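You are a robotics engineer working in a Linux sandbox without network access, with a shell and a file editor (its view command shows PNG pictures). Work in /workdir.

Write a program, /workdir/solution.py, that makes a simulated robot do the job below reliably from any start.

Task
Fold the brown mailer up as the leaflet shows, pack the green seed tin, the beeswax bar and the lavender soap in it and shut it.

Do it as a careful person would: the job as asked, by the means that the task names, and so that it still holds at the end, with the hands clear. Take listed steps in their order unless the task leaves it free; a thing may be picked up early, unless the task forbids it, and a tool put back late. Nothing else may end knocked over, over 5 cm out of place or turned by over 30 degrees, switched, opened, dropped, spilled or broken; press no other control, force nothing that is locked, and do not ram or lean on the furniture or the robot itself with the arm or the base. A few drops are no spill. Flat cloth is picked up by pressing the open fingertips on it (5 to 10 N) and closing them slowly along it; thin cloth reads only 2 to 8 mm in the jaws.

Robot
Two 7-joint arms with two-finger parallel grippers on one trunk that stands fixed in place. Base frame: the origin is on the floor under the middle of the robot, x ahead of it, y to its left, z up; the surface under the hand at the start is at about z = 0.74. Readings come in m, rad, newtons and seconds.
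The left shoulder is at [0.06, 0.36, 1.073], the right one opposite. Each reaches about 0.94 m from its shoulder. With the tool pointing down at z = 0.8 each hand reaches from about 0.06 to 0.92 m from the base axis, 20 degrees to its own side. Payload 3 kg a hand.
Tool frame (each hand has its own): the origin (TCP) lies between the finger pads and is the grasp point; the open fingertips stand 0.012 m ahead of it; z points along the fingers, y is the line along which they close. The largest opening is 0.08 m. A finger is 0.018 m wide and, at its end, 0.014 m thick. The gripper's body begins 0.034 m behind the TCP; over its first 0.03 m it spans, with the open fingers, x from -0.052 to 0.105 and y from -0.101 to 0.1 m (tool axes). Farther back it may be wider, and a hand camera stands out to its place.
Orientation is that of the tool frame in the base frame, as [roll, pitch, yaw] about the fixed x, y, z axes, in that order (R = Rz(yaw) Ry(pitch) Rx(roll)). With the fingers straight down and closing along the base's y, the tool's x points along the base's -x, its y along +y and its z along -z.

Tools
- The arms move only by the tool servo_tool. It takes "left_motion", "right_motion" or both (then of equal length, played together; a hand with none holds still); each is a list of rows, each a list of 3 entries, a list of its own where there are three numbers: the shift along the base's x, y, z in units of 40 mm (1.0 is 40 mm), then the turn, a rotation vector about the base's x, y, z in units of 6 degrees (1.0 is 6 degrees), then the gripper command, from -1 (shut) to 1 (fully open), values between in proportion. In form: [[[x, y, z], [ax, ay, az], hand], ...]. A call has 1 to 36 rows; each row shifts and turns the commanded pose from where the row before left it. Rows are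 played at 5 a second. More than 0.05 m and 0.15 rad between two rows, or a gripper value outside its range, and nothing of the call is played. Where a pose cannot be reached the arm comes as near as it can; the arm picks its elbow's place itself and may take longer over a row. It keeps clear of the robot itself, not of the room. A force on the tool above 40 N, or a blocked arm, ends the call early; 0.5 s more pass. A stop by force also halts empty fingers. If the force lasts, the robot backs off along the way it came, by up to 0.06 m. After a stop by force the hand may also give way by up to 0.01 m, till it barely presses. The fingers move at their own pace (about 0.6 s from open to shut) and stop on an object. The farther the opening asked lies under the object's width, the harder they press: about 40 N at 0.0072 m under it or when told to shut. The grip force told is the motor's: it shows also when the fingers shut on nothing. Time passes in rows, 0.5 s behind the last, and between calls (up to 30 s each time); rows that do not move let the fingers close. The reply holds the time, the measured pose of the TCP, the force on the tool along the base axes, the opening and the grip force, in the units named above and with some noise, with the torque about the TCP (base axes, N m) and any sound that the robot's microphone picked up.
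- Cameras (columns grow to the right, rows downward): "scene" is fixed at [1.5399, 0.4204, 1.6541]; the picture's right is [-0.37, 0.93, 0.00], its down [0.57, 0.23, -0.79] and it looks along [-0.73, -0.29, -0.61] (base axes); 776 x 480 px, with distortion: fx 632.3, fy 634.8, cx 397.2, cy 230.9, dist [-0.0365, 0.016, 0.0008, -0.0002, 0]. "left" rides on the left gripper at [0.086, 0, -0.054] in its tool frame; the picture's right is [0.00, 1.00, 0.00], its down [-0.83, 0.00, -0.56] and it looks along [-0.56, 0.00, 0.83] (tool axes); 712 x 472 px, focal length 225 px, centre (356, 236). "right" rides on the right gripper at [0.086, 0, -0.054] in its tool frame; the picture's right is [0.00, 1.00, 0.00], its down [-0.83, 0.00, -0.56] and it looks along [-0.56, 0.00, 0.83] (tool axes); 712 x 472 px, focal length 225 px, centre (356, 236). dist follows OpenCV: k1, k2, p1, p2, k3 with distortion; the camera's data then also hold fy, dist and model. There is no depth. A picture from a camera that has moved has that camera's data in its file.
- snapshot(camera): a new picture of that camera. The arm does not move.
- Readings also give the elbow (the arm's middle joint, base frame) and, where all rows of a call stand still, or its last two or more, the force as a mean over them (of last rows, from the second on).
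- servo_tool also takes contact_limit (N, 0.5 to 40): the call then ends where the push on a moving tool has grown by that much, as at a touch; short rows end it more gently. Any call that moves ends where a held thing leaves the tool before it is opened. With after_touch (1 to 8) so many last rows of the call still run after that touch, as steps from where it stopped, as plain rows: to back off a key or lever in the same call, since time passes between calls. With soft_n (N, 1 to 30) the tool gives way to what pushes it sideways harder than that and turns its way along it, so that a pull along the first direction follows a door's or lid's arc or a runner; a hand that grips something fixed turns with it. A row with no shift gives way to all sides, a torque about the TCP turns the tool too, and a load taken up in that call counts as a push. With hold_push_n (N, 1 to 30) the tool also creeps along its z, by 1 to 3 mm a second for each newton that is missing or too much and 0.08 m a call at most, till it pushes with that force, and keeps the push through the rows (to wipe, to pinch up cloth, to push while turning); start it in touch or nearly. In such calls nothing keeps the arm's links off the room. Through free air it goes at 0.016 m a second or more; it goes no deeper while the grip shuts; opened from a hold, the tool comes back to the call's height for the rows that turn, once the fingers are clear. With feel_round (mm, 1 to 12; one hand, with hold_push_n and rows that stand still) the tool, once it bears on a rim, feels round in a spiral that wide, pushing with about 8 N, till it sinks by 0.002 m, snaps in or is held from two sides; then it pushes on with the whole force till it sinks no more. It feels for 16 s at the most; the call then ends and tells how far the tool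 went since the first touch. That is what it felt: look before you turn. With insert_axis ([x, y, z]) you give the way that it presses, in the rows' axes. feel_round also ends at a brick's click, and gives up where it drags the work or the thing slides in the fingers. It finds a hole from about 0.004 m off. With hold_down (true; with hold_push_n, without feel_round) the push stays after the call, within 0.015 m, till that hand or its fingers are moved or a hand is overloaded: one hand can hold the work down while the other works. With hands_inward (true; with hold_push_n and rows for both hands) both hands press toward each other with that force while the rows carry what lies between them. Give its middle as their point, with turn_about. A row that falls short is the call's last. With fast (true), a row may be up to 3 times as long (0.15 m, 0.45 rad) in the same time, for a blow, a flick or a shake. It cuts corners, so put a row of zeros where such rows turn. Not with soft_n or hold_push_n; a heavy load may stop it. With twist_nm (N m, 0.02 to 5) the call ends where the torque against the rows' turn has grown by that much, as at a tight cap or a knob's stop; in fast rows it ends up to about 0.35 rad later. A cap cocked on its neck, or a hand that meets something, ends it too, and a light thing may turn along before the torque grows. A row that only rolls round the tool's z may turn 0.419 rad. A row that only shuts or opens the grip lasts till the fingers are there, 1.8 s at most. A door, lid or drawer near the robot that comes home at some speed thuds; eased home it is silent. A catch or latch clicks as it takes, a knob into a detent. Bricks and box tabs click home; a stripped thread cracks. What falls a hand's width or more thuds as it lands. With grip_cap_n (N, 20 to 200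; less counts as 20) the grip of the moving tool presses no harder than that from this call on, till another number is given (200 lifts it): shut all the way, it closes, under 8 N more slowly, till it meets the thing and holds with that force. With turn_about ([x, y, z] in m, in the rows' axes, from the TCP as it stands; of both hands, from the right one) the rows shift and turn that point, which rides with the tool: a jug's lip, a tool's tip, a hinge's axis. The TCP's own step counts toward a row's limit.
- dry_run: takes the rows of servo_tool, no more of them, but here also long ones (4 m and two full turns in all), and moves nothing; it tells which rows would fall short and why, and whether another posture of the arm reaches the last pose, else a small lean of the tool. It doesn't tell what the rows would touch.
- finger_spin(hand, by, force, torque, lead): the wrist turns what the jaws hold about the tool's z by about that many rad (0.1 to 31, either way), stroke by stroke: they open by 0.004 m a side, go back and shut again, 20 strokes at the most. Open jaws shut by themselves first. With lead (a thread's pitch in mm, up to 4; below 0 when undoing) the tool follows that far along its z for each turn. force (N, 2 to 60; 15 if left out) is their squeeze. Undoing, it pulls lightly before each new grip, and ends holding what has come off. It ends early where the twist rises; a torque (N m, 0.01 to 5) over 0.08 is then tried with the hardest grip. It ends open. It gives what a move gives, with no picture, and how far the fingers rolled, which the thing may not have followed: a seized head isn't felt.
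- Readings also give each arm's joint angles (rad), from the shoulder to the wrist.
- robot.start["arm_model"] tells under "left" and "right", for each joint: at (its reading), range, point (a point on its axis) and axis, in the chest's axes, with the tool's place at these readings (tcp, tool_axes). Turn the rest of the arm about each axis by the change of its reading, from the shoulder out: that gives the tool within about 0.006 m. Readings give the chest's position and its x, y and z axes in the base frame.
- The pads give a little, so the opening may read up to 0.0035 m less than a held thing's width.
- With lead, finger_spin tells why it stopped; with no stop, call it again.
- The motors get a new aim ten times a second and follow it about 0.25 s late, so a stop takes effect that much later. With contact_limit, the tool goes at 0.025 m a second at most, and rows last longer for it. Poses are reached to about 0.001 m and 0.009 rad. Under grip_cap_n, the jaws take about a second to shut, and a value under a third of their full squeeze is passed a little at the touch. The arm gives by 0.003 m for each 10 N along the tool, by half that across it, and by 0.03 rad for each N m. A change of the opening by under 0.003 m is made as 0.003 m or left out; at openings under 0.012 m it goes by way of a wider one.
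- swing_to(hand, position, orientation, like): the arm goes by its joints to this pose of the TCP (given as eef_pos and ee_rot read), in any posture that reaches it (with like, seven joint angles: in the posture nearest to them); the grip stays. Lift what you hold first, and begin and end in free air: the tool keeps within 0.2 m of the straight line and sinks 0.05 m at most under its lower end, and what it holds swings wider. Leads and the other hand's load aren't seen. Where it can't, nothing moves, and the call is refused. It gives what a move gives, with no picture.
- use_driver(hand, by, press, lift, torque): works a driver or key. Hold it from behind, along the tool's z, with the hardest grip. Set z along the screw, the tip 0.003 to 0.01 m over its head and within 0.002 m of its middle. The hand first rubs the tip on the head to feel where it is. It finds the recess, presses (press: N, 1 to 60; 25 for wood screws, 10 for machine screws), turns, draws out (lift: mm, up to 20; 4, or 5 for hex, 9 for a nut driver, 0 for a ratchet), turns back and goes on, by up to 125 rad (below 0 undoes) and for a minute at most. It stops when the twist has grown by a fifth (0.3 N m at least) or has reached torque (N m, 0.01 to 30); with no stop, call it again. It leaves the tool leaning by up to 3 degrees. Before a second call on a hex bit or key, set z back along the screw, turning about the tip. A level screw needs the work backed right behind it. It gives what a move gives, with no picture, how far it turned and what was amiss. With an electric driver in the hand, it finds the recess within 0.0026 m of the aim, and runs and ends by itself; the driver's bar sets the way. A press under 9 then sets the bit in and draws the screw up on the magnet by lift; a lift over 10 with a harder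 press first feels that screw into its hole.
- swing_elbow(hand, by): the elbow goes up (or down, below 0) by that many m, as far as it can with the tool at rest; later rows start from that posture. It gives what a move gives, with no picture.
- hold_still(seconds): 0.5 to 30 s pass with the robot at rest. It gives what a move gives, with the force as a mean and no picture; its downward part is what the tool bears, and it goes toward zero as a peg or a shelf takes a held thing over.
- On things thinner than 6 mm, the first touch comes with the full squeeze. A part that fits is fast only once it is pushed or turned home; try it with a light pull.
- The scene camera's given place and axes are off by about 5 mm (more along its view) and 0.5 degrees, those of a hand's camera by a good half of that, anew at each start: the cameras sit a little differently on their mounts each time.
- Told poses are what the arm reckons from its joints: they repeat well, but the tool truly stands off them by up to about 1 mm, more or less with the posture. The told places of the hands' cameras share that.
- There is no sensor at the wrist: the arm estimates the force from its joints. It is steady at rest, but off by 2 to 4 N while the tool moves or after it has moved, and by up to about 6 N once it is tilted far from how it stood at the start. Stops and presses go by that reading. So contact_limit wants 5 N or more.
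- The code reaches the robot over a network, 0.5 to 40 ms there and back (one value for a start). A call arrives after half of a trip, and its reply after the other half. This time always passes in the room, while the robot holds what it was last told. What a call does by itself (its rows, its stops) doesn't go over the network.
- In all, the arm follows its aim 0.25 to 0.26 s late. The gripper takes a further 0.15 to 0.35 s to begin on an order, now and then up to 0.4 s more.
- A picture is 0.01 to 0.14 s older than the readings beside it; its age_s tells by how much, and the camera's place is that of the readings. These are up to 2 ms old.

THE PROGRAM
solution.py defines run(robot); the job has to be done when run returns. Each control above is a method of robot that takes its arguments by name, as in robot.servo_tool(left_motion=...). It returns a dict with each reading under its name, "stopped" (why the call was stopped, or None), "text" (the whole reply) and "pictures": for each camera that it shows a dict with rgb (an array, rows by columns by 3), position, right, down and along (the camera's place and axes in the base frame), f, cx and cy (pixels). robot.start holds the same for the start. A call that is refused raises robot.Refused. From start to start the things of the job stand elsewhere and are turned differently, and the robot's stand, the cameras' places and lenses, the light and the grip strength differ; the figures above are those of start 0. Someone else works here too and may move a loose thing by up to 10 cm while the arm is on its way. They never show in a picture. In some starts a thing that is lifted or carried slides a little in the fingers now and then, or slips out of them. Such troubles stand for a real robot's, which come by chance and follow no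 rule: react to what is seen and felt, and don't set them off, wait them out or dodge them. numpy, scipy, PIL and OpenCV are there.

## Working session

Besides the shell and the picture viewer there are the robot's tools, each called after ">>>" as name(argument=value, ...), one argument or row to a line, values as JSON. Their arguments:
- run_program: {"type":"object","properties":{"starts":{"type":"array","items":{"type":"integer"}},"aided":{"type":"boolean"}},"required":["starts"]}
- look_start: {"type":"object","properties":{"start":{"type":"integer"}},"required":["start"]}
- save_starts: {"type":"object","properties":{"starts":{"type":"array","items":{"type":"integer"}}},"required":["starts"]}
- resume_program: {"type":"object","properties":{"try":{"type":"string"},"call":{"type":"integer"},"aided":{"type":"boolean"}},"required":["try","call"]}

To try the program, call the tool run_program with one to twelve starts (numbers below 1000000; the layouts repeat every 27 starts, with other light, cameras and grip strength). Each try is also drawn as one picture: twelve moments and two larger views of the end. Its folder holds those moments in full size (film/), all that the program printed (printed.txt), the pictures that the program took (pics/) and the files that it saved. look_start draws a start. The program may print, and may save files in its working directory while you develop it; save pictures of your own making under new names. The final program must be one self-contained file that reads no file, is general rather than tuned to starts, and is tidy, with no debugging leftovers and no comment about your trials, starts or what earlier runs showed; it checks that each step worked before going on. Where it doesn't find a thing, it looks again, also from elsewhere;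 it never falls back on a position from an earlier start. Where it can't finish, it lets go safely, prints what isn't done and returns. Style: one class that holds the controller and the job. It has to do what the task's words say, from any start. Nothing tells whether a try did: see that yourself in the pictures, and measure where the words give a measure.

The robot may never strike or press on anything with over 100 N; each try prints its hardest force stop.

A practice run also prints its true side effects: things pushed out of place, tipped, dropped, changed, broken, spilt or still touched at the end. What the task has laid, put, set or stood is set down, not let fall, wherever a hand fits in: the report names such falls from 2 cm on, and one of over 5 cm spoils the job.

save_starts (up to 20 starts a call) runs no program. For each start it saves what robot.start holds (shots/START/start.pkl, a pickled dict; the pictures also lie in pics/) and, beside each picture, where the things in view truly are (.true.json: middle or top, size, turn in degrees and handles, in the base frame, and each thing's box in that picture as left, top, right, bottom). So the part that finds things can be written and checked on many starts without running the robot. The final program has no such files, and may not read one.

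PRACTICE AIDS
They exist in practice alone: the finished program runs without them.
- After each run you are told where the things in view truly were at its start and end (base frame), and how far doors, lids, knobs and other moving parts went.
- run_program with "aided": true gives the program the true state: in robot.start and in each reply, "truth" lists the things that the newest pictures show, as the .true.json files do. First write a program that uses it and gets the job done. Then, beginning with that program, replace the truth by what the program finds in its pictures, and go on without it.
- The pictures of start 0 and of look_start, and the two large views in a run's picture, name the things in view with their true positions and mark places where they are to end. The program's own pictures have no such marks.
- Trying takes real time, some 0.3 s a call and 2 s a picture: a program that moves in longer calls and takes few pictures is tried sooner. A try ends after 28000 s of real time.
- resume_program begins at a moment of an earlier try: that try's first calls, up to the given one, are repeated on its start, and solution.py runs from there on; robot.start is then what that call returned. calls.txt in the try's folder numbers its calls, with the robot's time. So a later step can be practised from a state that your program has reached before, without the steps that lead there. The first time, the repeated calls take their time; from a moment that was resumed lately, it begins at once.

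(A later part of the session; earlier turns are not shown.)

```bash
cd /workdir && sed -n 55,125p runs/076_start49/log.txt | cut -c1-260; grep -n "^78\b\|^116\b\| 78 \| 116 " runs/076_start49/calls.txt | cut -c1-600 | head
```

```text
  58 LOOK look:913<lay_out:1360<tried:1821 1s [193, -37] moved [ 0.1 -0.1 -0. ]  ERR [-1.5 -0.3 -0.2] 
  59 79s lay_out:1364<tried:1821 r [  8.9 -47.3   3.8] e[-0.1 -0.2  3.8] F[ 2.   5.3 10.7] g0.0 x=571 y=45 
  62 LOOK look:913<lay_out:1366<tried:1821 1s [200, -24] moved [  0.5 -12.5   0.1]  ERR [-0.9  0.  -0.1] 
  63 82s travel:520<push_round:1405<lay_out:1362 l [161.1 -76.1  50.4] e F[ 0.3 -0.1  0.5] g58.5  
  64 83s travel:528<push_round:1405<lay_out:1362 l [161.3 -75.8  50.3] e[0.2 0.2 0. ] F[ 0.2 -0.5  0.4] g0.0  
  65 90s push_round:1407<lay_out:1362<tried:1821 l [  75.7 -176.2   90. ] e[ 0.6  0.8 -0.3] F[ 0.6  1.6 -1.2] g0.0 x=590 y=33 yaw=133 
  68 LOOK look:913<push_round:1411<lay_out:1362 1s [180, -18] moved [3.2 1.7 4. ]  ERR [-1.2 -0.2 -0. ] 
  69 92s travel:520<push_round:1405<lay_out:1362 l [187.7  72.6  50.8] e F[-0.1 -0.2 -1.1] g0.0  
  70 100s push_round:1407<lay_out:1362<tried:1821 l [ 131.6 -128.    39.6] e[ -8.7  12.3 -50.7] F[-0.5  1.   0.1] g0.0 x=603 y=3 yaw=73 
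  71 102s push_round:1407<lay_out:1362<tried:1821 l [ 141.  -139.9   90. ] e[ 0.7  0.4 -0.3] F[ 0.7  0.7 -1.8] g0.0  
  74 LOOK look:913<push_round:1411<lay_out:1362 1s [160, -24] moved [  8.4 -11.    3.1]  ERR [-1.5 -0.1 -0. ] 
  75 106s travel:519<push_round:1405<lay_out:1362 l [216.3  72.7 430.7] e[0.  0.4 0.4] F[-1.  -0.5 -0.3] g0.0  
  76 110s travel:520<push_round:1405<lay_out:1362 l [187.9  71.8 430.8] e F[-0.4  1.2  0. ] g0.0  
  77 112s travel:528<push_round:1405<lay_out:1362 l [187.9  70.5  49.5] e[-0.1 -0.7 -0.8] F[-0.2 -0.1 -0.8] g0.0  
  78 117s push_round:1407<lay_out:1362<tried:1821 l [180.7 -28.1  -0.4] e[ 24.9  61.4 -90.7] F[ 2.3  1.4 -1.3] g0.8 | r [16.6 47.   3.7] e[0.2 0.4 3.7] F[-2.4  1.   6.7] g0.0 x=598 y=-17 yaw=45 STOP stopped in row 20 (left hand): the force on the tool passed i
TROUBLE RuntimeError('stopped in row 20 (left hand): the force on the tool passed its limit at 55 N (the readings are from after the stop); the commanded pose is now the measured one') move:419<go:430<push_round:1407<lay_out:1362
-- laying the blank out: x=598 y=-17 yaw=45 tinX=261 tinY=-250 barX=286 barY=55 soapX=308 soapY=-119 leafletX=553 leafletY=-383 est [601.5   3.3  73.1  -0.6  -0.5   0.5   0.3  -0.2  -0.7  -0.7   1.1  -0.4  -0.5  -1.6   0.7  -0.1   0.2  -0.6  -1.3]
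  79 117s recover:1801<recover:1948<tried:1821 l [180.1 -26.6  -0.7] e[-0.6  1.5 -0.3] F[3.2 1.6 1.6] g0.3 | r [16.6 46.4  3.8] e[ 0.  -0.6  0.1] F[0.1 0.8 1.8] g0.0  
  80 119s wait:450<recover:1802<recover:1948 l [180.1 -26.6  -0.7] e[-0.6  1.5 -0.3] F[2.8 1.5 1.5] g0.3 | r [16.5 46.1  3.8] e[-0.  -0.9  0.1] F[-0.   0.5  1.5] g0.0  
  81 120s grip:447<let_go:473<recover:1809 r [16.5 46.1  3.8] e[-0.  -0.9  0.1] F[-0.   0.5  1.6] g0.0  
  82 122s let_go:474<recover:1809<recover:1948 r [ 6.1 43.  82.3] e[ 0.1 -0.6 -0.6] F[-0.1  0.6 -0.4] g0.0  
  83 122s grip:447<let_go:475<recover:1809 r [ 6.2 42.9 82.2] e[ 0.2 -0.6 -0.7] F[ 0.1  0.8 -0.4] g0.0  
  84 123s grip:447<let_go:473<recover:1809 l [180.1 -26.5  -0.8] e[-0.6  1.6 -0.4] F[3.  1.8 1.5] g0.0  
  85 125s let_go:474<recover:1809<recover:1948 l [178.1 -28.   78.7] e[-1.2  2.1 -0.9] F[-1.7  0.1 -0.6] g0.0  
  86 126s grip:447<let_go:475<recover:1809 l [177.9 -28.1  78.6] e[-1.4  1.9 -1. ] F[-1.8  0.2 -0.7] g0.0  
  87 128s rise:444<recover:1813<recover:1948 r [  6.3  42.6 212. ] e[ 0.3 -0.9 -0.9] F[-0.1 -0.6 -0.6] g0.0  
  88 130s rise:444<recover:1813<recover:1948 l [178.8 -27.5 208.8] e[-0.5  2.5 -0.8] F[-1.4  0.5 -1.6] g0.0  
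  89 132s travel:520<park:556<review:922 r [-215.1   19.9  314.8] e F[-0.1  0.2  1.3] g0.0  
  90 134s travel:519<park:556<review:922 l [178.1 -28.  448.9] e[-1.2  2.  -0.7] F[-0.6  0.5 -1.4] g0.0  
  91 137s travel:520<park:556<review:922 l [167.4 136.1 435.6] e F[-0.9 -0.1  0.2] g0.0  
  92 138s travel:528<park:556<review:922 l [167.8 136.5 313.8] e[ 0.1  0.4 -1.2] F[-2.3  0.1 -1. ] g0.0  
  95 LOOK review:924<recover:1814<recover:1948 1s [-79, -70, -82, 309, -37] moved [ -4.9 -19.9 -28. ]  ERR [-1.6  0.2 -0.2] 
  96 143s travel:520<lay_out:1355<tried:1821 r [ 0.1 37.4 72.6] e F[-1.1  0.1  0.7] g0.0  
  99 LOOK look:913<lay_out:1356<tried:1821 1s [241, -45] moved [-0.2 -0.1  0.1]  ERR [-1.9  0.1 -0. ] 
  100 145s lay_out:1358<tried:1821 r [-0.  36.9  9.1] e[-0.  -0.1  0.1] F[-0.8  0.   1.4] g0.0  
  101 146s press:459<lay_out:1359<tried:1821 r [ 0.1 37.   3.5] e[0.1 0.  1.5] F[-1.  -0.4  2.9] g0.0  
  102 147s press:459<lay_out:1359<tried:1821 r [ 0.1 37.   3.4] e[0.1 0.  3.4] F[-3.3  0.1  7.7] g0.0  
  105 LOOK look:913<lay_out:1360<tried:1821 1s [210, -43] moved [ 0.1 -0.1  0.1]  ERR [-1.7  0.1  0.1] 
  106 150s travel:520<push_round:1405<lay_out:1362 l [124.4 213.9  50.2] e F[-0.6  0.1  0.1] g0.0  
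  107 155s push_round:1407<lay_out:1362<tried:1821 l [184.5 194.2  90.5] e[ 0.8 -0.   0.2] F[-1.  -1.7 -0.8] g0.0  
  110 LOOK look:913<push_round:1411<lay_out:1362 1s [-9, 175, -44] moved [ 5.   8.2 12.3]  ERR [-2.  -0.2 -0. ] 
  111 157s lay_out:1364<tried:1821 r [ 2.6 54.   3.5] e[ 0.3 -2.6  3.5] F[-1.3 -3.9  6.1] g0.0 x=590 y=-5 
  114 LOOK look:913<lay_out:1366<tried:1821 1s [178, -17] moved [ 1.6 -0.4 -0.2]  ERR [-1.6 -0.1 -0. ] 
  115 160s travel:520<push_round:1405<lay_out:1362 l [187.9  71.6  50.5] e F[-0.7 -0.1 -0.7] g0.0  
  116 163s push_round:1407<lay_out:1362<tried:1821 l [194.   59.1  -1.9] e[ -3.9 103.9 -92.2] F[0.3 3.7 0.2] g0.0 | r [-0.8 39.3  3.5] e[-0.3 -2.2  3.5] F[-0.4 -0.3  2.2] g0.0  STOP stopped in row 10 (left hand): the force on the tool passed its limit at 53 N 
TROUBLE RuntimeError('stopped in row 10 (left hand): the force on the tool passed its limit at 53 N (the readings are from after the stop); the commanded pose is now the measured one') move:419<go:430<push_round:1407<lay_out:1362
-- laying the blank out: x=589 y=-5 yaw=44 tinX=261 tinY=-250 barX=286 barY=55 soapX=308 soapY=-119 leafletX=553 leafletY=-383 est [587.8  -4.9  44.9  -0.4  -0.   -0.5   1.5  -0.7  -1.   -0.9   1.5  -0.2  -2.6  -0.   -0.8   1.1  -1.2  -1.6  -0. ]
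  117 164s recover:1801<recover:1948<tried:1821 l [194.   59.   -1.9] e[ 0.1 -0.1 -0. ] F[-0.2  4.   1.3] g0.0 | r [ 0.1 39.8  3.4] e[ 0.8  0.4 -0.1] F[-0.5 -0.4  3.6] g0.0  
  118 165s wait:450<recover:1802<recover:1948 l [194.1  59.1  -1.9] e[ 0.1 -0.  -0. ] F[-0.1  4.1  1.3] g0.0 | r [ 0.1 39.8  3.4] e[ 0.8  0.4 -0.1] F[-0.6 -0.3  3.6] g0.0  
  119 166s grip:447<let_go:473<recover:1809 r [ 0.1 39.8  3.4] e[ 0.8  0.4 -0.1] F[-0.6 -0.3  3.6] g0.0  
  120 168s let_go:474<recover:1809<recover:1948 r [-7.9 32.3 81.8] e[ 0.3  0.9 -1. ] F[ 0.2  0.4 -0.1] g0.0  
  121 169s grip:447<let_go:475<recover:1809 r [-7.8 32.3 81.8] e[ 0.5  0.9 -1. ] F[ 0.1  0.3 -0.1] g0.0  
  122 169s grip:447<let_go:473<recover:1809 l [194.2  58.9  -2. ] e[ 0.2 -0.2 -0.1] F[0.2 4.9 1.4] g0.0  
  123 171s let_go:474<recover:1809<recover:1948 l [194.3  55.7  78.3] e[-0.  -1.5  0.2] F[-0.9 -0.4  0. ] g0.0  
  124 172s grip:447<let_go:475<recover:1809 l [194.2  55.7  78. ] e[-0.1 -1.4 -0.1] F[-1.1 -0.4  0. ] g0.0  
  125 174s rise:444<recover:1813<recover:1948 r [ -7.4  32.  212.4] e[ 0.8  0.5 -0.4] F[0.1 0.6 0.5] g0.0  
  126 176s rise:444<recover:1813<recover:1948 l [194.4  56.5 207.7] e[ 0.1 -0.7 -0.4] F[ 0.8 -0.2 -1.1] g0.0  
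  127 178s travel:520<park:556<review:922 r [-189.6  -94.2  314.8] e F[-0.5 -0.4 -0.1] g0.0  
  128 180s travel:520<park:556<review:922 l [ 93.3 189.8 314.8] e F[-1.5 -0.1 -0.5] g0.0  
  131 LOOK review:924<recover:1814<recover:1948 1s [311, -39] moved [ 0.4  0.2 -1.5]  ERR [-1.3  0.3  0. ] 
  132 184s travel:520<lay_out:1355<tried:1821 r [ 0.2 37.3 72.7] e F[-1.2 -0.8  0.1] g0.0  
  135 LOOK look:913<lay_out:1356<tried:1821 1s [249, -38] moved [-0.4 -0.1  0.1]  ERR [-1.7  0.2  0.1] 
  136 186s lay_out:1358<tried:1821 r [-0.4 36.7  9.9] e[-0.4 -0.3  0.9] F[0.7 0.7 1. ] g0.0  
  137 187s press:459<lay_out:1359<tried:1821 r [ 0.7 36.8  3.3] e[ 0.7 -0.2  1.3] F[-1.6  0.2  4. ] g0.0  
  138 188s press:459<lay_out:1359<tried:1821 r [ 0.8 36.7  3.2] e[ 0.8 -0.3  3.4] F[-0.6  0.3  6.8] g0.0  
  141 LOOK look:913<lay_out:1360<tried:1821 1s [218, -24] moved [0.3 0.  0. ]  ERR [-1.4  0.2  0.1] 
  142 191s travel:520<push_round:1405<lay_out:1362 l [125.4 213.4  50. ] e F[-1.8  0.3  0.4] g0.0  
  143 196s push_round:1407<lay_out:1362<tried:1821 l [183.4 194.3  91. ] e[-0.1  0.3  0.7] F[-0.8 -0.  -0.3] g0.0  
  146 LOOK look:913<push_round:1411<lay_out:1362 1s [96, 184, 185, -31] moved [ 4.8  7.2 11.8]  ERR [-2.  -0.1 -0. ] 
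  147 198s travel:520<push_round:1405<lay_out:1362 l [124.7 213.8  50.5] e F[-1.6  0.   0.5] g0.0  
  148 204s push_round:1407<lay_out:1362<tried:1821 l [183.7 194.2  89.5] e[ 0.4  0.4 -0.8] F[-2.2 -0.4 -0.4] g0.0 y=-10 yaw=38 
78:78 116.7 s servo_tool
116:116 162.8 s servo_tool
```

```bash
cd /workdir && grep -n "== step 14" runs/076_start53/log.txt; awk '/== step 14/,0' runs/076_start53/log.txt | cut -c1-250 | head -130
```

```text
485:== step 14 packing the green seed tin at call 540
== step 14 packing the green seed tin at call 540
  541 948s travel:520<pick:1036<put_in:1150 l [ 211.2 -256.1   76.5] e F[ 0.  -0.8  1.3] g0.0  
  542 950s travel:528<pick:1036<put_in:1150 l [ 211.3 -256.1   76.5] e[ 0.2 -0.2 -0.2] F[ 0.  -0.8  1.3] g64.8  
  543 GOOD green seed tin [357.9 -63.5   0. ] 113 moved 1.2 ERR [-0.1 -0.5  0. ] -0 t0
  544 951s pick:1039<put_in:1150<pack:1137 l [ 212.1 -254.9   30.5] e[ 0.1  0.2 -0.2] F[0.3 0.  3.1] g64.8  
  545 GOOD green seed tin [358.1 -63.3   0. ] 113 moved 0.3 ERR [ 0.1 -0.3  0. ] 0 t0
  546 952s pick:1040<put_in:1150<pack:1137 l [ 211.9 -254.8    6.5] e[ 0.2  0.2 -0.2] F[-0.   0.1  2.9] g64.8  
  547 GOOD green seed tin [357.7 -62.5   0. ] 113 moved 1.0 ERR [-0.3  0.5  0. ] -0 t0
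  548 955s grip:447<pick:1042<put_in:1150 l [ 211.9 -254.8    6.6] e[ 0.2  0.2 -0.1] F[-0.   0.2  2.9] g42.5  
  549 956s pick:1043<put_in:1150<pack:1137 l [ 211.7 -255.1   18.5] e[-0.  -0.1 -0.2] F[ 0.1 -0.1 -1.2] g42.5  
  550 957s rise:444<put_in:1151<pack:1137 l [ 211.4 -254.3   89.6] e[-0.4  0.8  0.9] F[-0.9 -1.5  0.1] g37.4 tinX=356 STOP stopped in row 4 (left hand): the held thing left the tool; the commanded pose is now the measured one
TROUBLE RuntimeError('stopped in row 4 (left hand): the held thing left the tool; the commanded pose is now the measured one') still_held:1058<put_in:1151<pack:1137
-- packing the green seed tin: fw=90 bw=90 lid=-21 tf=51 rfe=90 rbe=89 row=90 rwt=91 riw=88 rlw=93 lfe=90 lbe=90 low=90 lwt=91 liw=88 llw=95 x=622 y=136 yaw=-93 tinX=356 tinY=-62 barX=282 barY=111 soapX=626 soapY=185 leafletX=540 leafletY=-299 est [6
  551 958s recover:1801<recover:1948<tried:1821 l [ 211.5 -254.5   89.5] e[ 0.1 -0.2 -0.1] F[-1.  -0.5  0.7] g17.3 | r [490.3 -80.1 315.1] e[ 0.1  0.  -0. ] F[ 2.2 -1.6 -3.2] g0.0  
  552 959s wait:450<recover:1802<recover:1948 l [ 211.5 -254.5   89.5] e[ 0.1 -0.2 -0.1] F[-1.1 -0.7  0.7] g0.0 | r [490.4 -80.1 315.1] e[ 0.2  0.  -0. ] F[ 2.1 -1.5 -3.2] g0.0  
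  553 960s grip:447<let_go:473<recover:1809 l [ 211.5 -254.5   89.5] e[ 0.1 -0.2 -0.1] F[-1.  -0.7  0.7] g0.0  
  554 962s let_go:474<recover:1809<recover:1948 l [ 205.  -257.   169.6] e[0.1 0.3 0.3] F[ 0.5 -0.7  0.3] g0.0  
  555 963s grip:447<let_go:475<recover:1809 l [ 205.  -257.   169.4] e[0.1 0.3 0.1] F[ 0.3 -0.9  0.1] g0.0  
  556 965s rise:444<recover:1813<recover:1948 l [ 204.6 -257.3  298.6] e[-0.3 -0.1 -0.7] F[-0.3 -0.2 -0.1] g0.0  
  557 968s travel:520<park:556<review:922 l [-195.4 -111.7  314.7] e F[1.3 0.2 1.6] g0.0  
  558 970s travel:520<park:556<review:922 r [205.6 -93.4 314.9] e F[ 1.4 -1.6 -3.1] g0.0  
  561 LOOK review:924<recover:1814<recover:1948 1s [254, 249] moved [-0.6 -0.4 -0. ]  ERR [ 0.3 -0.7  0.1] 
  564 SEEK green seed tin [357.2 -60.8   0. ] 101 ERR [1.2 1.2 0. ] -5 t0
  565 974s travel:520<pick:1036<put_in:1150 r [ 208.3 -255.2   76.4] e F[ 1.3 -0.3 -3. ] g0.0  
  566 976s travel:528<pick:1036<put_in:1150 r [ 208.2 -255.2   76.4] e[-0.   0.4 -0.3] F[ 1.2 -0.3 -3.1] g64.4  
  567 GOOD green seed tin [356.1 -62.    0. ] 106 moved 4.1 ERR [ 0.1 -0.   0. ] -0 t0
  568 977s pick:1039<put_in:1150<pack:1137 r [ 209.7 -256.7   30.6] e[ 0.3 -0.1 -0.1] F[ 2.2 -1.1 -1.4] g64.4  
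  569 GOOD green seed tin [356.  -61.9   0. ] 106 moved 0.3 ERR [-0.   0.1  0. ] -0 t0
  570 978s pick:1040<put_in:1150<pack:1137 r [ 209.8 -256.8    6.5] e[ 0.3 -0.  -0.2] F[-1.4  0.9 -0.6] g64.4  
  571 GOOD green seed tin [355.9 -61.5   0. ] 106 moved 0.8 ERR [-0.1  0.5  0. ] 0 t0
  572 980s grip:447<pick:1042<put_in:1150 r [ 209.7 -256.7    6.5] e[ 0.3  0.1 -0.2] F[-1.4  1.  -0.7] g42.5  
  573 981s pick:1043<put_in:1150<pack:1137 r [ 209.9 -256.9   18.4] e[ 0.4 -0.1 -0.3] F[ 1.1 -1.4 -1.9] g42.5  
  574 982s rise:444<put_in:1151<pack:1137 r [ 209.4 -256.5   89.2] e[0.  0.4 0.5] F[ 0.2 -0.8 -2.7] g42.5  
  575 986s travel:520<put_in:1152<pack:1137 r [ 29.9 -44.7 105. ] e F[ 1.6 -1.3 -2.8] g42.5 tinX=575 tinY=108 
  578 LOOK look:913<put_in:1153<pack:1137 1s [208, -2] moved [ 0.4 -0.2  0.1]  ERR [ 0.7 -0.9  0.2] 
  579 989s put_in:1154<pack:1137<tried:1821 r [29.6  1.6 37.4] e[-0.4  0.6  0.4] F[ 2.  -0.7 -3.6] g42.5 tinX=622 tinY=106 
  580 991s put_in:1155<pack:1137<tried:1821 r [29.9  0.9 17.1] e[-0.1 -0.1  0.1] F[ 0.3  0.  -2.5] g42.5  
  581 992s grip:447<put_in:1156<pack:1137 r [29.9  0.9 17.2] e[-0.1 -0.1  0.2] F[ 0.3  0.  -2.3] g50.4  
  582 993s put_in:1157<pack:1137<tried:1821 r [30.   1.2 31.8] e[-0.   0.2 -0.2] F[ 0.3 -0.9 -2. ] g50.4  
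  583 994s put_in:1159<pack:1137<tried:1821 r [-13.9   1.1  32.3] e[-0.4  0.1  0.3] F[ 0.7 -1.4 -2.4] g50.4  
  584 996s grip:447<put_in:1160<pack:1137 r [-13.8   1.2  32.3] e[-0.3  0.2  0.3] F[ 0.8 -1.2 -1.7] g0.0  
  585 999s put_in:1161<pack:1137<tried:1821 r [ 4.1  1.2 16.6] e[-0.4  0.2 -0.4] F[ 0.5 -1.3 -2.6] g0.0 tinY=90 
  586 1000s put_in:1162<pack:1137<tried:1821 r [ -0.8  -4.8 119.6] e[-0.8 -0.8 -0.4] F[ 1.7 -0.5 -3.1] g0.0  
  587 GOOD green seed tin [624.2  91.2   3. ] -7 moved 6.5 ERR [ 3.2  1.2 -0. ] -4 t0
  588 1001s put_in:1165<pack:1137<tried:1821 r [ -0.4 -34.6 149.9] e[-0.4 -0.6 -0.1] F[ 0.5  0.4 -4.4] g0.0  
-- packing the green seed tin: fw=90 bw=90 lid=-21 tf=51 rfe=90 rbe=89 row=90 rwt=91 riw=88 rlw=93 lfe=90 lbe=90 low=90 lwt=91 liw=88 llw=95 x=622 y=136 yaw=-93 tinX=621 tinY=90 barX=282 barY=111 soapX=626 soapY=185 leafletX=540 leafletY=-299 est [62
== ok packing the green seed tin tries 2 real 70s
== step 15 packing the beeswax bar at call 588
  589 1005s travel:520<pick:1036<put_in:1150 r [  40.7 -337.8   76.7] e F[ 0.5 -0.9 -3.6] g0.0  
  590 1006s travel:528<pick:1036<put_in:1150 r [  40.4 -339.4   76.5] e[-0.2 -0.8 -0.2] F[ 0.4 -1.8 -3.5] g56.2  
  591 GOOD beeswax bar [282.5 109.8   0. ] 116 moved 1.0 ERR [ 0.5 -1.2  0. ] 1 t0
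  592 1008s pick:1039<put_in:1150<pack:1137 r [  39.9 -338.9   30.3] e[-0.5 -0.2 -0.4] F[-0.6 -1.6 -1.2] g56.2  
  593 GOOD beeswax bar [282.9 110.3   0. ] 115 moved 1.2 ERR [ 0.9 -0.7  0. ] -0 t0
  594 1009s pick:1040<put_in:1150<pack:1137 r [  39.9 -338.7    6.4] e[ 0.1 -0.3 -0.3] F[ 0.4  0.4 -0.2] g56.2  
  595 GOOD beeswax bar [283.1 109.9   0. ] 115 moved 0.6 ERR [ 1.1 -1.1  0. ] -0 t0
  596 1011s grip:447<pick:1042<put_in:1150 r [  40.  -338.7    6.3] e[ 0.2 -0.3 -0.4] F[0.8 0.  0.2] g33.5  
  597 1012s pick:1043<put_in:1150<pack:1137 r [  39.5 -338.5   18.5] e[-0.3 -0.1 -0.2] F[ 1.1  0.5 -4.7] g33.5  
  598 1014s rise:444<put_in:1151<pack:1137 r [  39.1 -338.4   89. ] e[-0.7 -0.1  0.3] F[ 0.5 -0.4 -5.9] g33.5  
  599 1017s travel:520<put_in:1152<pack:1137 r [ -1.5 -45.2 104.3] e F[ 0.8 -1.1 -3.4] g33.5 barX=577 barY=139 
  602 LOOK look:913<put_in:1153<pack:1137 1s [202, -28] moved [ 0.2 -0.1  0.1]  ERR [ 0.9 -0.9  0.3] 
  603 1020s put_in:1154<pack:1137<tried:1821 r [-1.3  1.8 43.7] e[0.2 0.8 1.2] F[ 1.8 -0.6 -1.6] g33.5 barX=624 barY=137 
  604 1021s put_in:1155<pack:1137<tried:1821 r [-1.2  1.3 22.5] e[0.3 0.3 0. ] F[ 0.9 -2.1 -2. ] g33.5  
  605 1022s grip:447<put_in:1156<pack:1137 r [-1.3  1.4 22.7] e[0.2 0.4 0.2] F[ 1.2 -2.1 -2.4] g41.4  
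  606 1023s put_in:1157<pack:1137<tried:1821 r [-1.1  1.5 38.2] e[0.4 0.5 0.7] F[ 1.3 -1.4 -3.5] g41.4  
  607 1025s put_in:1162<pack:1137<tried:1821 r [ -0.   -3.8 120. ] e[-0.   0.2  0. ] F[ 0.2 -0.5 -2.7] g41.4  
  608 GOOD beeswax bar [625.4 134.5   3. ] -1 moved 4.5 ERR [ 1.4 -2.5  0. ] 1 t0
  609 1026s put_in:1165<pack:1137<tried:1821 r [  0.1 -34.3 150.4] e[ 0.1 -0.3  0.4] F[ 1.  -1.4 -2.9] g41.4  
-- packing the beeswax bar: fw=90 bw=90 lid=-21 tf=51 rfe=90 rbe=89 row=90 rwt=91 riw=88 rlw=93 lfe=90 lbe=90 low=90 lwt=91 liw=88 llw=95 x=622 y=136 yaw=-93 tinX=621 tinY=90 barX=624 barY=137 soapX=626 soapY=185 leafletX=540 leafletY=-299 est [622.7
== ok packing the beeswax bar tries 1 real 31s
== step 16 shutting the lid at call 609
  610 1030s travel:520<take_hold:1250<carry:1305 r [ -0.4 -50.3 147.7] e F[ 1.2  0.2 -2. ] g41.4  
  611 1031s travel:528<take_hold:1250<carry:1305 r [  0.7 -51.7 108. ] e[ 0.7 -0.8  0. ] F[-0.7 -2.1 -1.9] g36.4  
  614 LOOK look:913<take_hold:1251<carry:1305 1s [216, -45] moved [-0.7  0.3 -0.2]  ERR [ 0.2 -0.7  0.1] 
  615 1033s take_hold:1252<carry:1305<settle:1277 r [  0.5 -51.5  72.8] e[ 0.5 -0.9 -0.2] F[ 1.3 -2.2 -1. ] g36.4  
  616 1035s take_hold:1253<carry:1305<settle:1277 r [  0.4 -51.6  38.3] e[ 0.4 -0.6  0.3] F[ 1.3 -1.7 -1.6] g36.4  
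  617 1036s grip:447<take_hold:1255<carry:1305 r [  0.5 -51.6  38. ] e[ 0.5 -0.5  0. ] F[ 0.8 -0.8 -1.6] g2.5  
  618 1042s carry:1310<settle:1277<shut:1710 r [ 78.4 -59.   41.9] e[ 0.4 -0.5  3.9] F[ 0.7 -0.8 -3.5] g2.5 x=559 y=111 yaw=0 tinX=606 tinY=112 barX=559 barY=113 soapX=510 soapY=114 STOP stopped in row 26 (right hand): the force on the tool passed it
TROUBLE RuntimeError('stopped in row 26 (right hand): the force on the tool passed its limit at 40 N (the readings are from after the stop); the commanded pose is now the measured one') move:419<go:430<carry:1310<settle:1277<shut:1710
-- shutting the lid: fw=90 bw=90 lid=-21 tf=51 rfe=89 rbe=89 row=90 rwt=91 riw=88 rlw=93 lfe=89 lbe=89 low=90 lwt=91 liw=88 llw=95 x=559 y=111 tinX=606 tinY=112 barX=559 barY=113 soapX=510 soapY=114 leafletX=540 leafletY=-299 est [559.8 111.   -0.3  
  619 1043s recover:1801<recover:1948<tried:1821 l [-40.7 225.1 314.8] e[-0. -0.  0.] F[0.2 0.3 1.4] g0.0 | r [ -0.1 -51.1  41.9] e[-0.1 -0.1  0. ] F[-1.7 -1.2 -3.9] g2.5  
  620 1044s wait:450<recover:1802<recover:1948 l [-40.7 225.1 314.8] e[-0. -0.  0.] F[0.1 0.2 1.4] g0.0 | r [  0.  -51.   41.9] e[0. 0. 0.] F[-1.5 -1.1 -4.7] g2.5  
  621 1045s grip:447<let_go:473<recover:1809 r [ -0.1 -51.   41.8] e[-0.1 -0.  -0.1] F[-1.1 -1.7 -4.1] g18.4  
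  622 1047s let_go:474<recover:1809<recover:1948 r [  0.2 -49.5 122.1] e[0.2 0.5 0.2] F[-1.6  0.5 -0.5] g18.4  
  623 1049s grip:447<let_go:475<recover:1809 r [  0.3 -49.5 122. ] e[0.3 0.5 0.1] F[-1.5  0.5 -0.6] g0.0  
  624 1051s rise:444<recover:1813<recover:1948 r [  0.2 -49.9 251.5] e[ 0.2  0.1 -0.4] F[-2.2  0.3 -3.3] g0.0  
  625 1053s travel:520<park:556<review:922 r [ -58.8 -200.9  314.7] e F[-2.5  0.7 -3.9] g0.0  
  628 LOOK review:924<recover:1814<recover:1948 2s [242, 241] moved [-0.  -0.3 -0.4] lid=-20 tf=52 ERR [ 0.8 -0.7 -0.5] 
  629 1058s travel:520<shut:1715<tried:1821 r [  0.6  97.5 225.8] e F[-2.2 -1.2 -1.8] g0.0  
  630 1059s shut:1717<tried:1821 r [ -0.   96.6 185.7] e[-0.  -0.7 -0.2] F[ 0.4 -0.1  0. ] g0.0  
  631 1065s shut:1718<tried:1821 r [ -1.  -57.7 105.2] e[-1.  -1.   0.4] F[-0.2 -0.9 -1.5] g0.0 bw=91 lid=56 tf=59 y=109 tinY=109 barY=110 soapY=111 
  632 1066s travel:520<shut:1720<tried:1821 l [  0.  119.8 130.1] e F[-0.1  1.3  0.5] g0.0 y=111 
  635 LOOK look:913<shut:1721<tried:1821 2s [164, -12] moved [-0.5 -1.1 -0.1] lid=56 tf=60 ERR [ 0.7 -1.  -0.5] 
  636 1069s shut:1722<tried:1821 l [-0.1 78.1 90.1] e[-0.1  0.1  0.1] F[ 0.2 -0.9  1. ] g0.0 tinY=111 
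  637 1072s shut:1723<tried:1821 l [-0.4 65.  33.2] e[-0.4  0.5 -0.8] F[-0.3  0.2  3.5] g0.0  
  638 1076s shut:1725<tried:1821 r [ -0.7 -57.9 104.9] e[-0.7 -1.2  0.2] F[-1.9 -4.8 -2.8] g0.0 lid=51 tf=67 y=115 tinY=115 barY=116 soapX=508 soapY=116 
  639 1077s shut:1729<tried:1821 l [-0.3 65.4 34.4] e[-0.3  0.9  0.4] F[-0.3  3.6  1. ] g0.0 | r [ -1.2 -51.6  94.7] e[-1.2 -1.7  0. ] F[-3.3 -4.3  0. ] g0.0 tf=86 
  640 1078s shut:1729<tried:1821 l [-0.2 65.6 34.4] e[-0.2  1.1  0.4] F[-0.7  3.9  1.2] g0.0 | r [ -0.6 -42.8  90.5] e[-0.6 -2.6  0.4] F[-1.6 -6.   0.5] g0.0 tf=105 
  641 1079s shut:1729<tried:1821 l [ 0.  65.7 34.4] e[0.  1.2 0.4] F[-1.1  4.9  2.4] g0.0 | r [ -1.3 -37.1  88.3] e[-1.3 -1.9 -0.4] F[-2.7 -5.6 -1.8] g0.0 lid=50 tf=116 
  642 1080s shut:1729<tried:1821 l [ 0.  65.7 34.5] e[0.  1.2 0.5] F[-1.1  4.8  2.3] g0.0 | r [ -1.3 -37.1  88.3] e[-1.3 -1.3 -0.4] F[-2.7 -5.5 -1.8] g0.0  
  643 1081s shut:1729<tried:1821 l [ 0.3 65.4 31.2] e[0.3 0.9 1.7] F[-0.9  4.3  5.8] g0.0 | r [ -1.7 -40.3  83.1] e[-1.7 -1.1 -0.2] F[-2.6 -4.5 -2.6] g0.0 lid=52 tf=114 
  644 1082s shut:1729<tried:1821 l [ 0.3 65.6 26.6] e[0.3 1.1 1.6] F[-0.8  3.4  7.1] g0.0 | r [ -2.2 -43.8  77.1] e[-2.2 -1.  -0.6] F[-1.5 -4.2 -3.9] g0.0 lid=56 tf=111 
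  645 1083s shut:1729<tried:1821 l [ 0.4 65.5 23.5] e[0.4 1.  2. ] F[-0.6  2.7  6.9] g0.0 | r [ -1.5 -46.5  72.5] e[-1.5 -1.6  0. ] F[-2.3 -2.8 -2.7] g0.0 lid=59 tf=108 
  646 1084s shut:1729<tried:1821 l [ 0.2 65.6 20.9] e[0.2 1.1 1.9] F[0.4 3.5 6.9] g0.0 | r [ -1.2 -47.5  68.5] e[-1.2 -1.5 -0.2] F[-2.4 -3.7 -1.9] g0.0 lid=62 
  647 1085s shut:1735<tried:1821 r [ -0.9 -64.3  68. ] e[-0.9 -0.2 -0.7] F[-2.5  0.7 -4. ] g0.0 tf=105 y=113 barX=557 
  648 1087s shut:1736<tried:1821 r [ -1.8 -86.9 107.7] e[-1.8 -0.8 -1. ] F[-4.3 -0.8 -3.3] g0.0  
  649 1088s shut:1737<tried:1821 l [-0.  64.2 14.7] e[-0.  -0.3  3.7] F[-1.1  2.5 10.9] g0.0 lid=70 tf=103 
  650 1089s shut:1738<tried:1821 r [ -1.5 -38.3 109.5] e[-1.5 -1.3 -0.5] F[-1.7 -1.2 -2.8] g0.0  
  651 1091s shut:1739<tried:1821 r [ -1.1 -39.4  85.3] e[-1.1 -2.4  0.3] F[-3.1 -6.1 -1.8] g0.0 lid=75 tf=101 
  652 1093s shut:1740<tried:1821 r [ -0.7 -39.5  62.4] e[-0.7 -2.5  2.4] F[-3.  -5.6  5.3] g0.0 lid=90 tf=90 
  653 1095s shut:1741<tried:1821 l [-0.9 84.6 99.8] e[-0.9 -0.4 -0.2] F[ 0.  -0.6 -0.1] g0.0  
  654 1100s wait:450<shut:1742<tried:1821 l [ -0.3  85.4 100. ] e[-0.3  0.4  0. ] F[-0.9 -0.3 -0.7] g0.0 | r [ -0.6 -38.8  62.3] e[-0.6 -1.8  2.3] F[-1.9 -4.4  4.4] g0.0  
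  655 1103s shut:1743<tried:1821 r [ -2.  -37.   74.5] e[-2.  -0.  -0.5] F[-0.4  0.5 -4.1] g0.0  
  656 1104s shut:1744<tried:1821 r [ -1.6 -37.3 119.7] e[-1.6 -0.3 -0.3] F[-2.  -3.1 -5.2] g0.0  
  657 1106s travel:520<park:556<review:922 r [ -57.1 -201.3  315.4] e F[-1.1 -2.4 -4.3] g0.0  
  658 1108s travel:520<park:556<review:922 l [-62.5 199.4 315.1] e F[ 2.4 -0.1  1.8] g0.0  
  661 LOOK review:924<shut:1746<tried:1821 1s [245] moved [ 0.2  3.3 -0.2] lid=90 tf=110 ERR [ 0.7 -0.9 -0.2] tf=21 llw=-5
-- shutting the lid: fw=90 bw=90 lid=90 tf=89 rfe=89 rbe=89 row=90 rwt=91 riw=88 rlw=93 lfe=89 lbe=89 low=90 lwt=91 liw=88 llw=95 x=559 y=114 tinX=606 tinY=115 barX=558 barY=115 soapX=508 soapY=116 leafletX=540 leafletY=-299 est [559.5 112.9  -0.9  9
== ok shutting the lid tries 2 real 146s
```

```bash
cd /workdir && for d in runs/076_start* runs/075_start29; do echo "$d: $(grep -h 'shut:1740\|shut:17[0-9][0-9]<tried.* r \[ *-\?[0-9.]* -3[0-9.]* *6[0-9.]*\]' $d/log.txt | tail -1 | cut -c1-150)"; grep -h -- "-- shutting" $d/log.txt | tail -1 | cut -c1-210; done
```

```text
runs/076_start32:   650 1109s wait:450<shut:1742<tried:1821 l [  0.4  85.3 100.7] e[0.4 0.3 0.7] F[0.9 1.3 0.6] g0.0 | r [ -1.9 -37.5  60.4] e[-1.9 -0.5  0.4] F[-0.9  1
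-- shutting the lid: fw=89 bw=90 lid=92 tf=88 rfe=89 rbe=90 row=90 rwt=90 riw=89 rlw=95 lfe=89 lbe=89 low=90 lwt=92 liw=88 llw=94 x=555 y=77 yaw=2 tinX=604 tinY=83 barX=554 barY=78 soapX=507 soapY=77 leafletX=5
runs/076_start33:   613 1078s wait:450<shut:1742<tried:1821 l [  0.4  85.6 100.2] e[0.4 0.6 0.2] F[ 0.6 -1.8  0. ] g0.0 | r [  0.5 -37.4  60.2] e[ 0.5 -0.4  0.2] F[-0.7
-- shutting the lid: fw=89 bw=90 lid=92 tf=88 rfe=89 rbe=90 row=90 rwt=89 riw=90 rlw=92 lfe=89 lbe=89 low=90 lwt=92 liw=88 llw=93 x=560 y=90 tinX=609 tinY=89 barX=561 barY=91 soapX=513 soapY=89 leafletX=665 lea
runs/076_start36:   623 1077s wait:450<shut:1742<tried:1821 l [ 0.3 84.5 99.9] e[ 0.3 -0.5 -0.1] F[-0.1 -1.  -0.8] g0.0 | r [  0.3 -37.4  60.1] e[ 0.3 -0.4  0.1] F[-2.4
-- shutting the lid: fw=89 bw=91 lid=92 tf=88 rfe=90 rbe=89 row=90 rwt=90 riw=89 rlw=92 lfe=89 lbe=90 low=90 lwt=89 liw=90 llw=92 x=556 y=77 yaw=3 tinX=605 tinY=58 barX=556 barY=60 soapX=509 soapY=59 leafletX=6
runs/076_start38:   669 1102s wait:450<shut:1742<tried:1821 l [ -0.2  85.3 100.5] e[-0.2  0.3  0.5] F[-2.1 -0.2 -1. ] g0.0 | r [  0.6 -37.   60.3] e[0.6 0.  0.3] F[ 0.6
-- shutting the lid: fw=89 bw=90 lid=92 tf=88 rfe=89 rbe=89 row=90 rwt=88 riw=92 rlw=92 lfe=89 lbe=90 low=90 lwt=91 liw=88 llw=94 x=537 y=133 tinX=584 tinY=133 barX=537 barY=133 soapX=488 soapY=134 leafletX=539
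runs/076_start41:   772 1350s shut:1740<tried:1821 r [ -1.6 -37.7  60.4] e[-1.6 -0.7  0.4] F[ 1.3 -3.7  4.8] g0.0 lid=92 tf=88 
-- shutting the lid: fw=89 bw=91 lid=92 tf=88 rfe=89 rbe=90 row=90 rwt=90 riw=89 rlw=94 lfe=89 lbe=89 low=90 lwt=91 liw=89 llw=93 x=563 y=44 tinX=609 tinY=45 barX=561 barY=44 soapX=513 soapY=46 leafletX=632 lea
runs/076_start46:   670 1167s wait:450<shut:1742<tried:1821 l [-0.1 85.8 99.9] e[-0.1  0.8 -0.1] F[-0.5  1.6 -1. ] g0.0 | r [ -0.3 -38.7  62.6] e[-0.3 -1.7  2.6] F[-3. 
-- shutting the lid: fw=90 bw=90 lid=90 tf=89 rfe=89 rbe=89 row=90 rwt=90 riw=90 rlw=94 lfe=89 lbe=89 low=90 lwt=90 liw=89 llw=91 x=564 y=86 tinX=610 tinY=84 barX=563 barY=87 soapX=515 soapY=86 leafletX=698 lea
runs/076_start48:   573 1000s wait:450<shut:1742<tried:1821 l [ -0.1  85.4 100. ] e[-0.1  0.4  0. ] F[0.3 0.7 1.5] g0.9 | r [ -0.7 -37.4  60.4] e[-0.7 -0.4  0.4] F[-0.2
-- shutting the lid: fw=89 bw=91 lid=92 tf=88 rfe=89 rbe=90 row=90 rwt=89 riw=90 rlw=92 lfe=89 lbe=90 low=90 lwt=91 liw=88 llw=92 x=562 y=42 tinX=609 tinY=42 barX=560 barY=43 soapX=513 soapY=45 leafletX=632 lea
runs/076_start49:   645 1098s wait:450<shut:1742<tried:1821 l [  0.4  85.1 100. ] e[0.4 0.1 0. ] F[ 1.7 -1.1  0.5] g0.0 | r [  0.2 -37.6  60.4] e[ 0.2 -0.6  0.4] F[-0.1
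-- shutting the lid: fw=89 bw=90 lid=92 tf=88 rfe=89 rbe=89 row=90 rwt=89 riw=90 rlw=92 lfe=89 lbe=89 low=90 lwt=89 liw=90 llw=91 x=562 y=38 tinX=608 tinY=39 barX=560 barY=39 soapX=513 soapY=37 leafletX=553 lea
runs/076_start50:   658 1113s wait:450<shut:1742<tried:1821 l [ -0.5  85.4 100.6] e[-0.5  0.4  0.6] F[-2.4 -1.3 -0.6] g0.0 | r [ -0.1 -37.7  60.6] e[-0.1 -0.7  0.6] F[0
-- shutting the lid: fw=89 bw=90 lid=92 tf=88 rfe=89 rbe=90 row=90 rwt=88 riw=92 rlw=93 lfe=89 lbe=89 low=90 lwt=89 liw=90 llw=92 x=561 y=-8 tinX=608 tinY=-10 barX=559 barY=-8 soapX=510 soapY=-6 leafletX=716 le
runs/076_start51:   565 988s shut:1740<tried:1821 r [ -0.7 -38.4  60.4] e[-0.7 -1.4  0.4] F[-0.8 -3.9  3.4] g0.0 lid=92 tf=88 
-- shutting the lid: fw=89 bw=91 lid=92 tf=88 rfe=89 rbe=90 row=90 rwt=89 riw=90 rlw=93 lfe=89 lbe=89 low=90 lwt=91 liw=88 llw=94 x=561 y=96 tinX=609 tinY=97 barX=558 barY=98 soapX=512 soapY=96 leafletX=569 lea
runs/076_start52:   640 1078s wait:450<shut:1742<tried:1821 l [-0.9 84.8 99.8] e[-0.9 -0.2 -0.2] F[-0.5  0.7  2.6] g0.0 | r [ -0.5 -37.2  60.2] e[-0.5 -0.2  0.2] F[0.6 
-- shutting the lid: fw=89 bw=91 lid=92 tf=88 rfe=89 rbe=90 row=90 rwt=88 riw=91 rlw=95 lfe=89 lbe=89 low=90 lwt=92 liw=88 llw=96 x=476 y=175 tinX=525 tinY=177 barX=474 barY=175 soapX=428 soapY=175 leafletX=602
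runs/076_start53:   654 1100s wait:450<shut:1742<tried:1821 l [ -0.3  85.4 100. ] e[-0.3  0.4  0. ] F[-0.9 -0.3 -0.7] g0.0 | r [ -0.6 -38.8  62.3] e[-0.6 -1.8  2.3] F[-
-- shutting the lid: fw=90 bw=90 lid=90 tf=89 rfe=89 rbe=89 row=90 rwt=91 riw=88 rlw=93 lfe=89 lbe=89 low=90 lwt=91 liw=88 llw=95 x=559 y=114 tinX=606 tinY=115 barX=558 barY=115 soapX=508 soapY=116 leafletX=540
runs/075_start29:   630 1068s wait:449<shut:1729<tried:1808 l [-0.3 84.9 99.9] e[-0.3 -0.1 -0.1] F[-0.8 -0.   1.1] g0.0 | r [  1.4 -38.7  62.9] e[ 1.4 -1.7  2.9] F[-0.5
-- shutting the lid: fw=90 bw=90 lid=90 tf=89 rfe=90 rbe=90 row=90 rwt=90 riw=89 rlw=92 lfe=89 lbe=89 low=90 lwt=90 liw=90 llw=93 x=563 y=87 tinX=611 tinY=87 barX=561 barY=87 soapX=514 soapY=85 leafletX=503 lea
```

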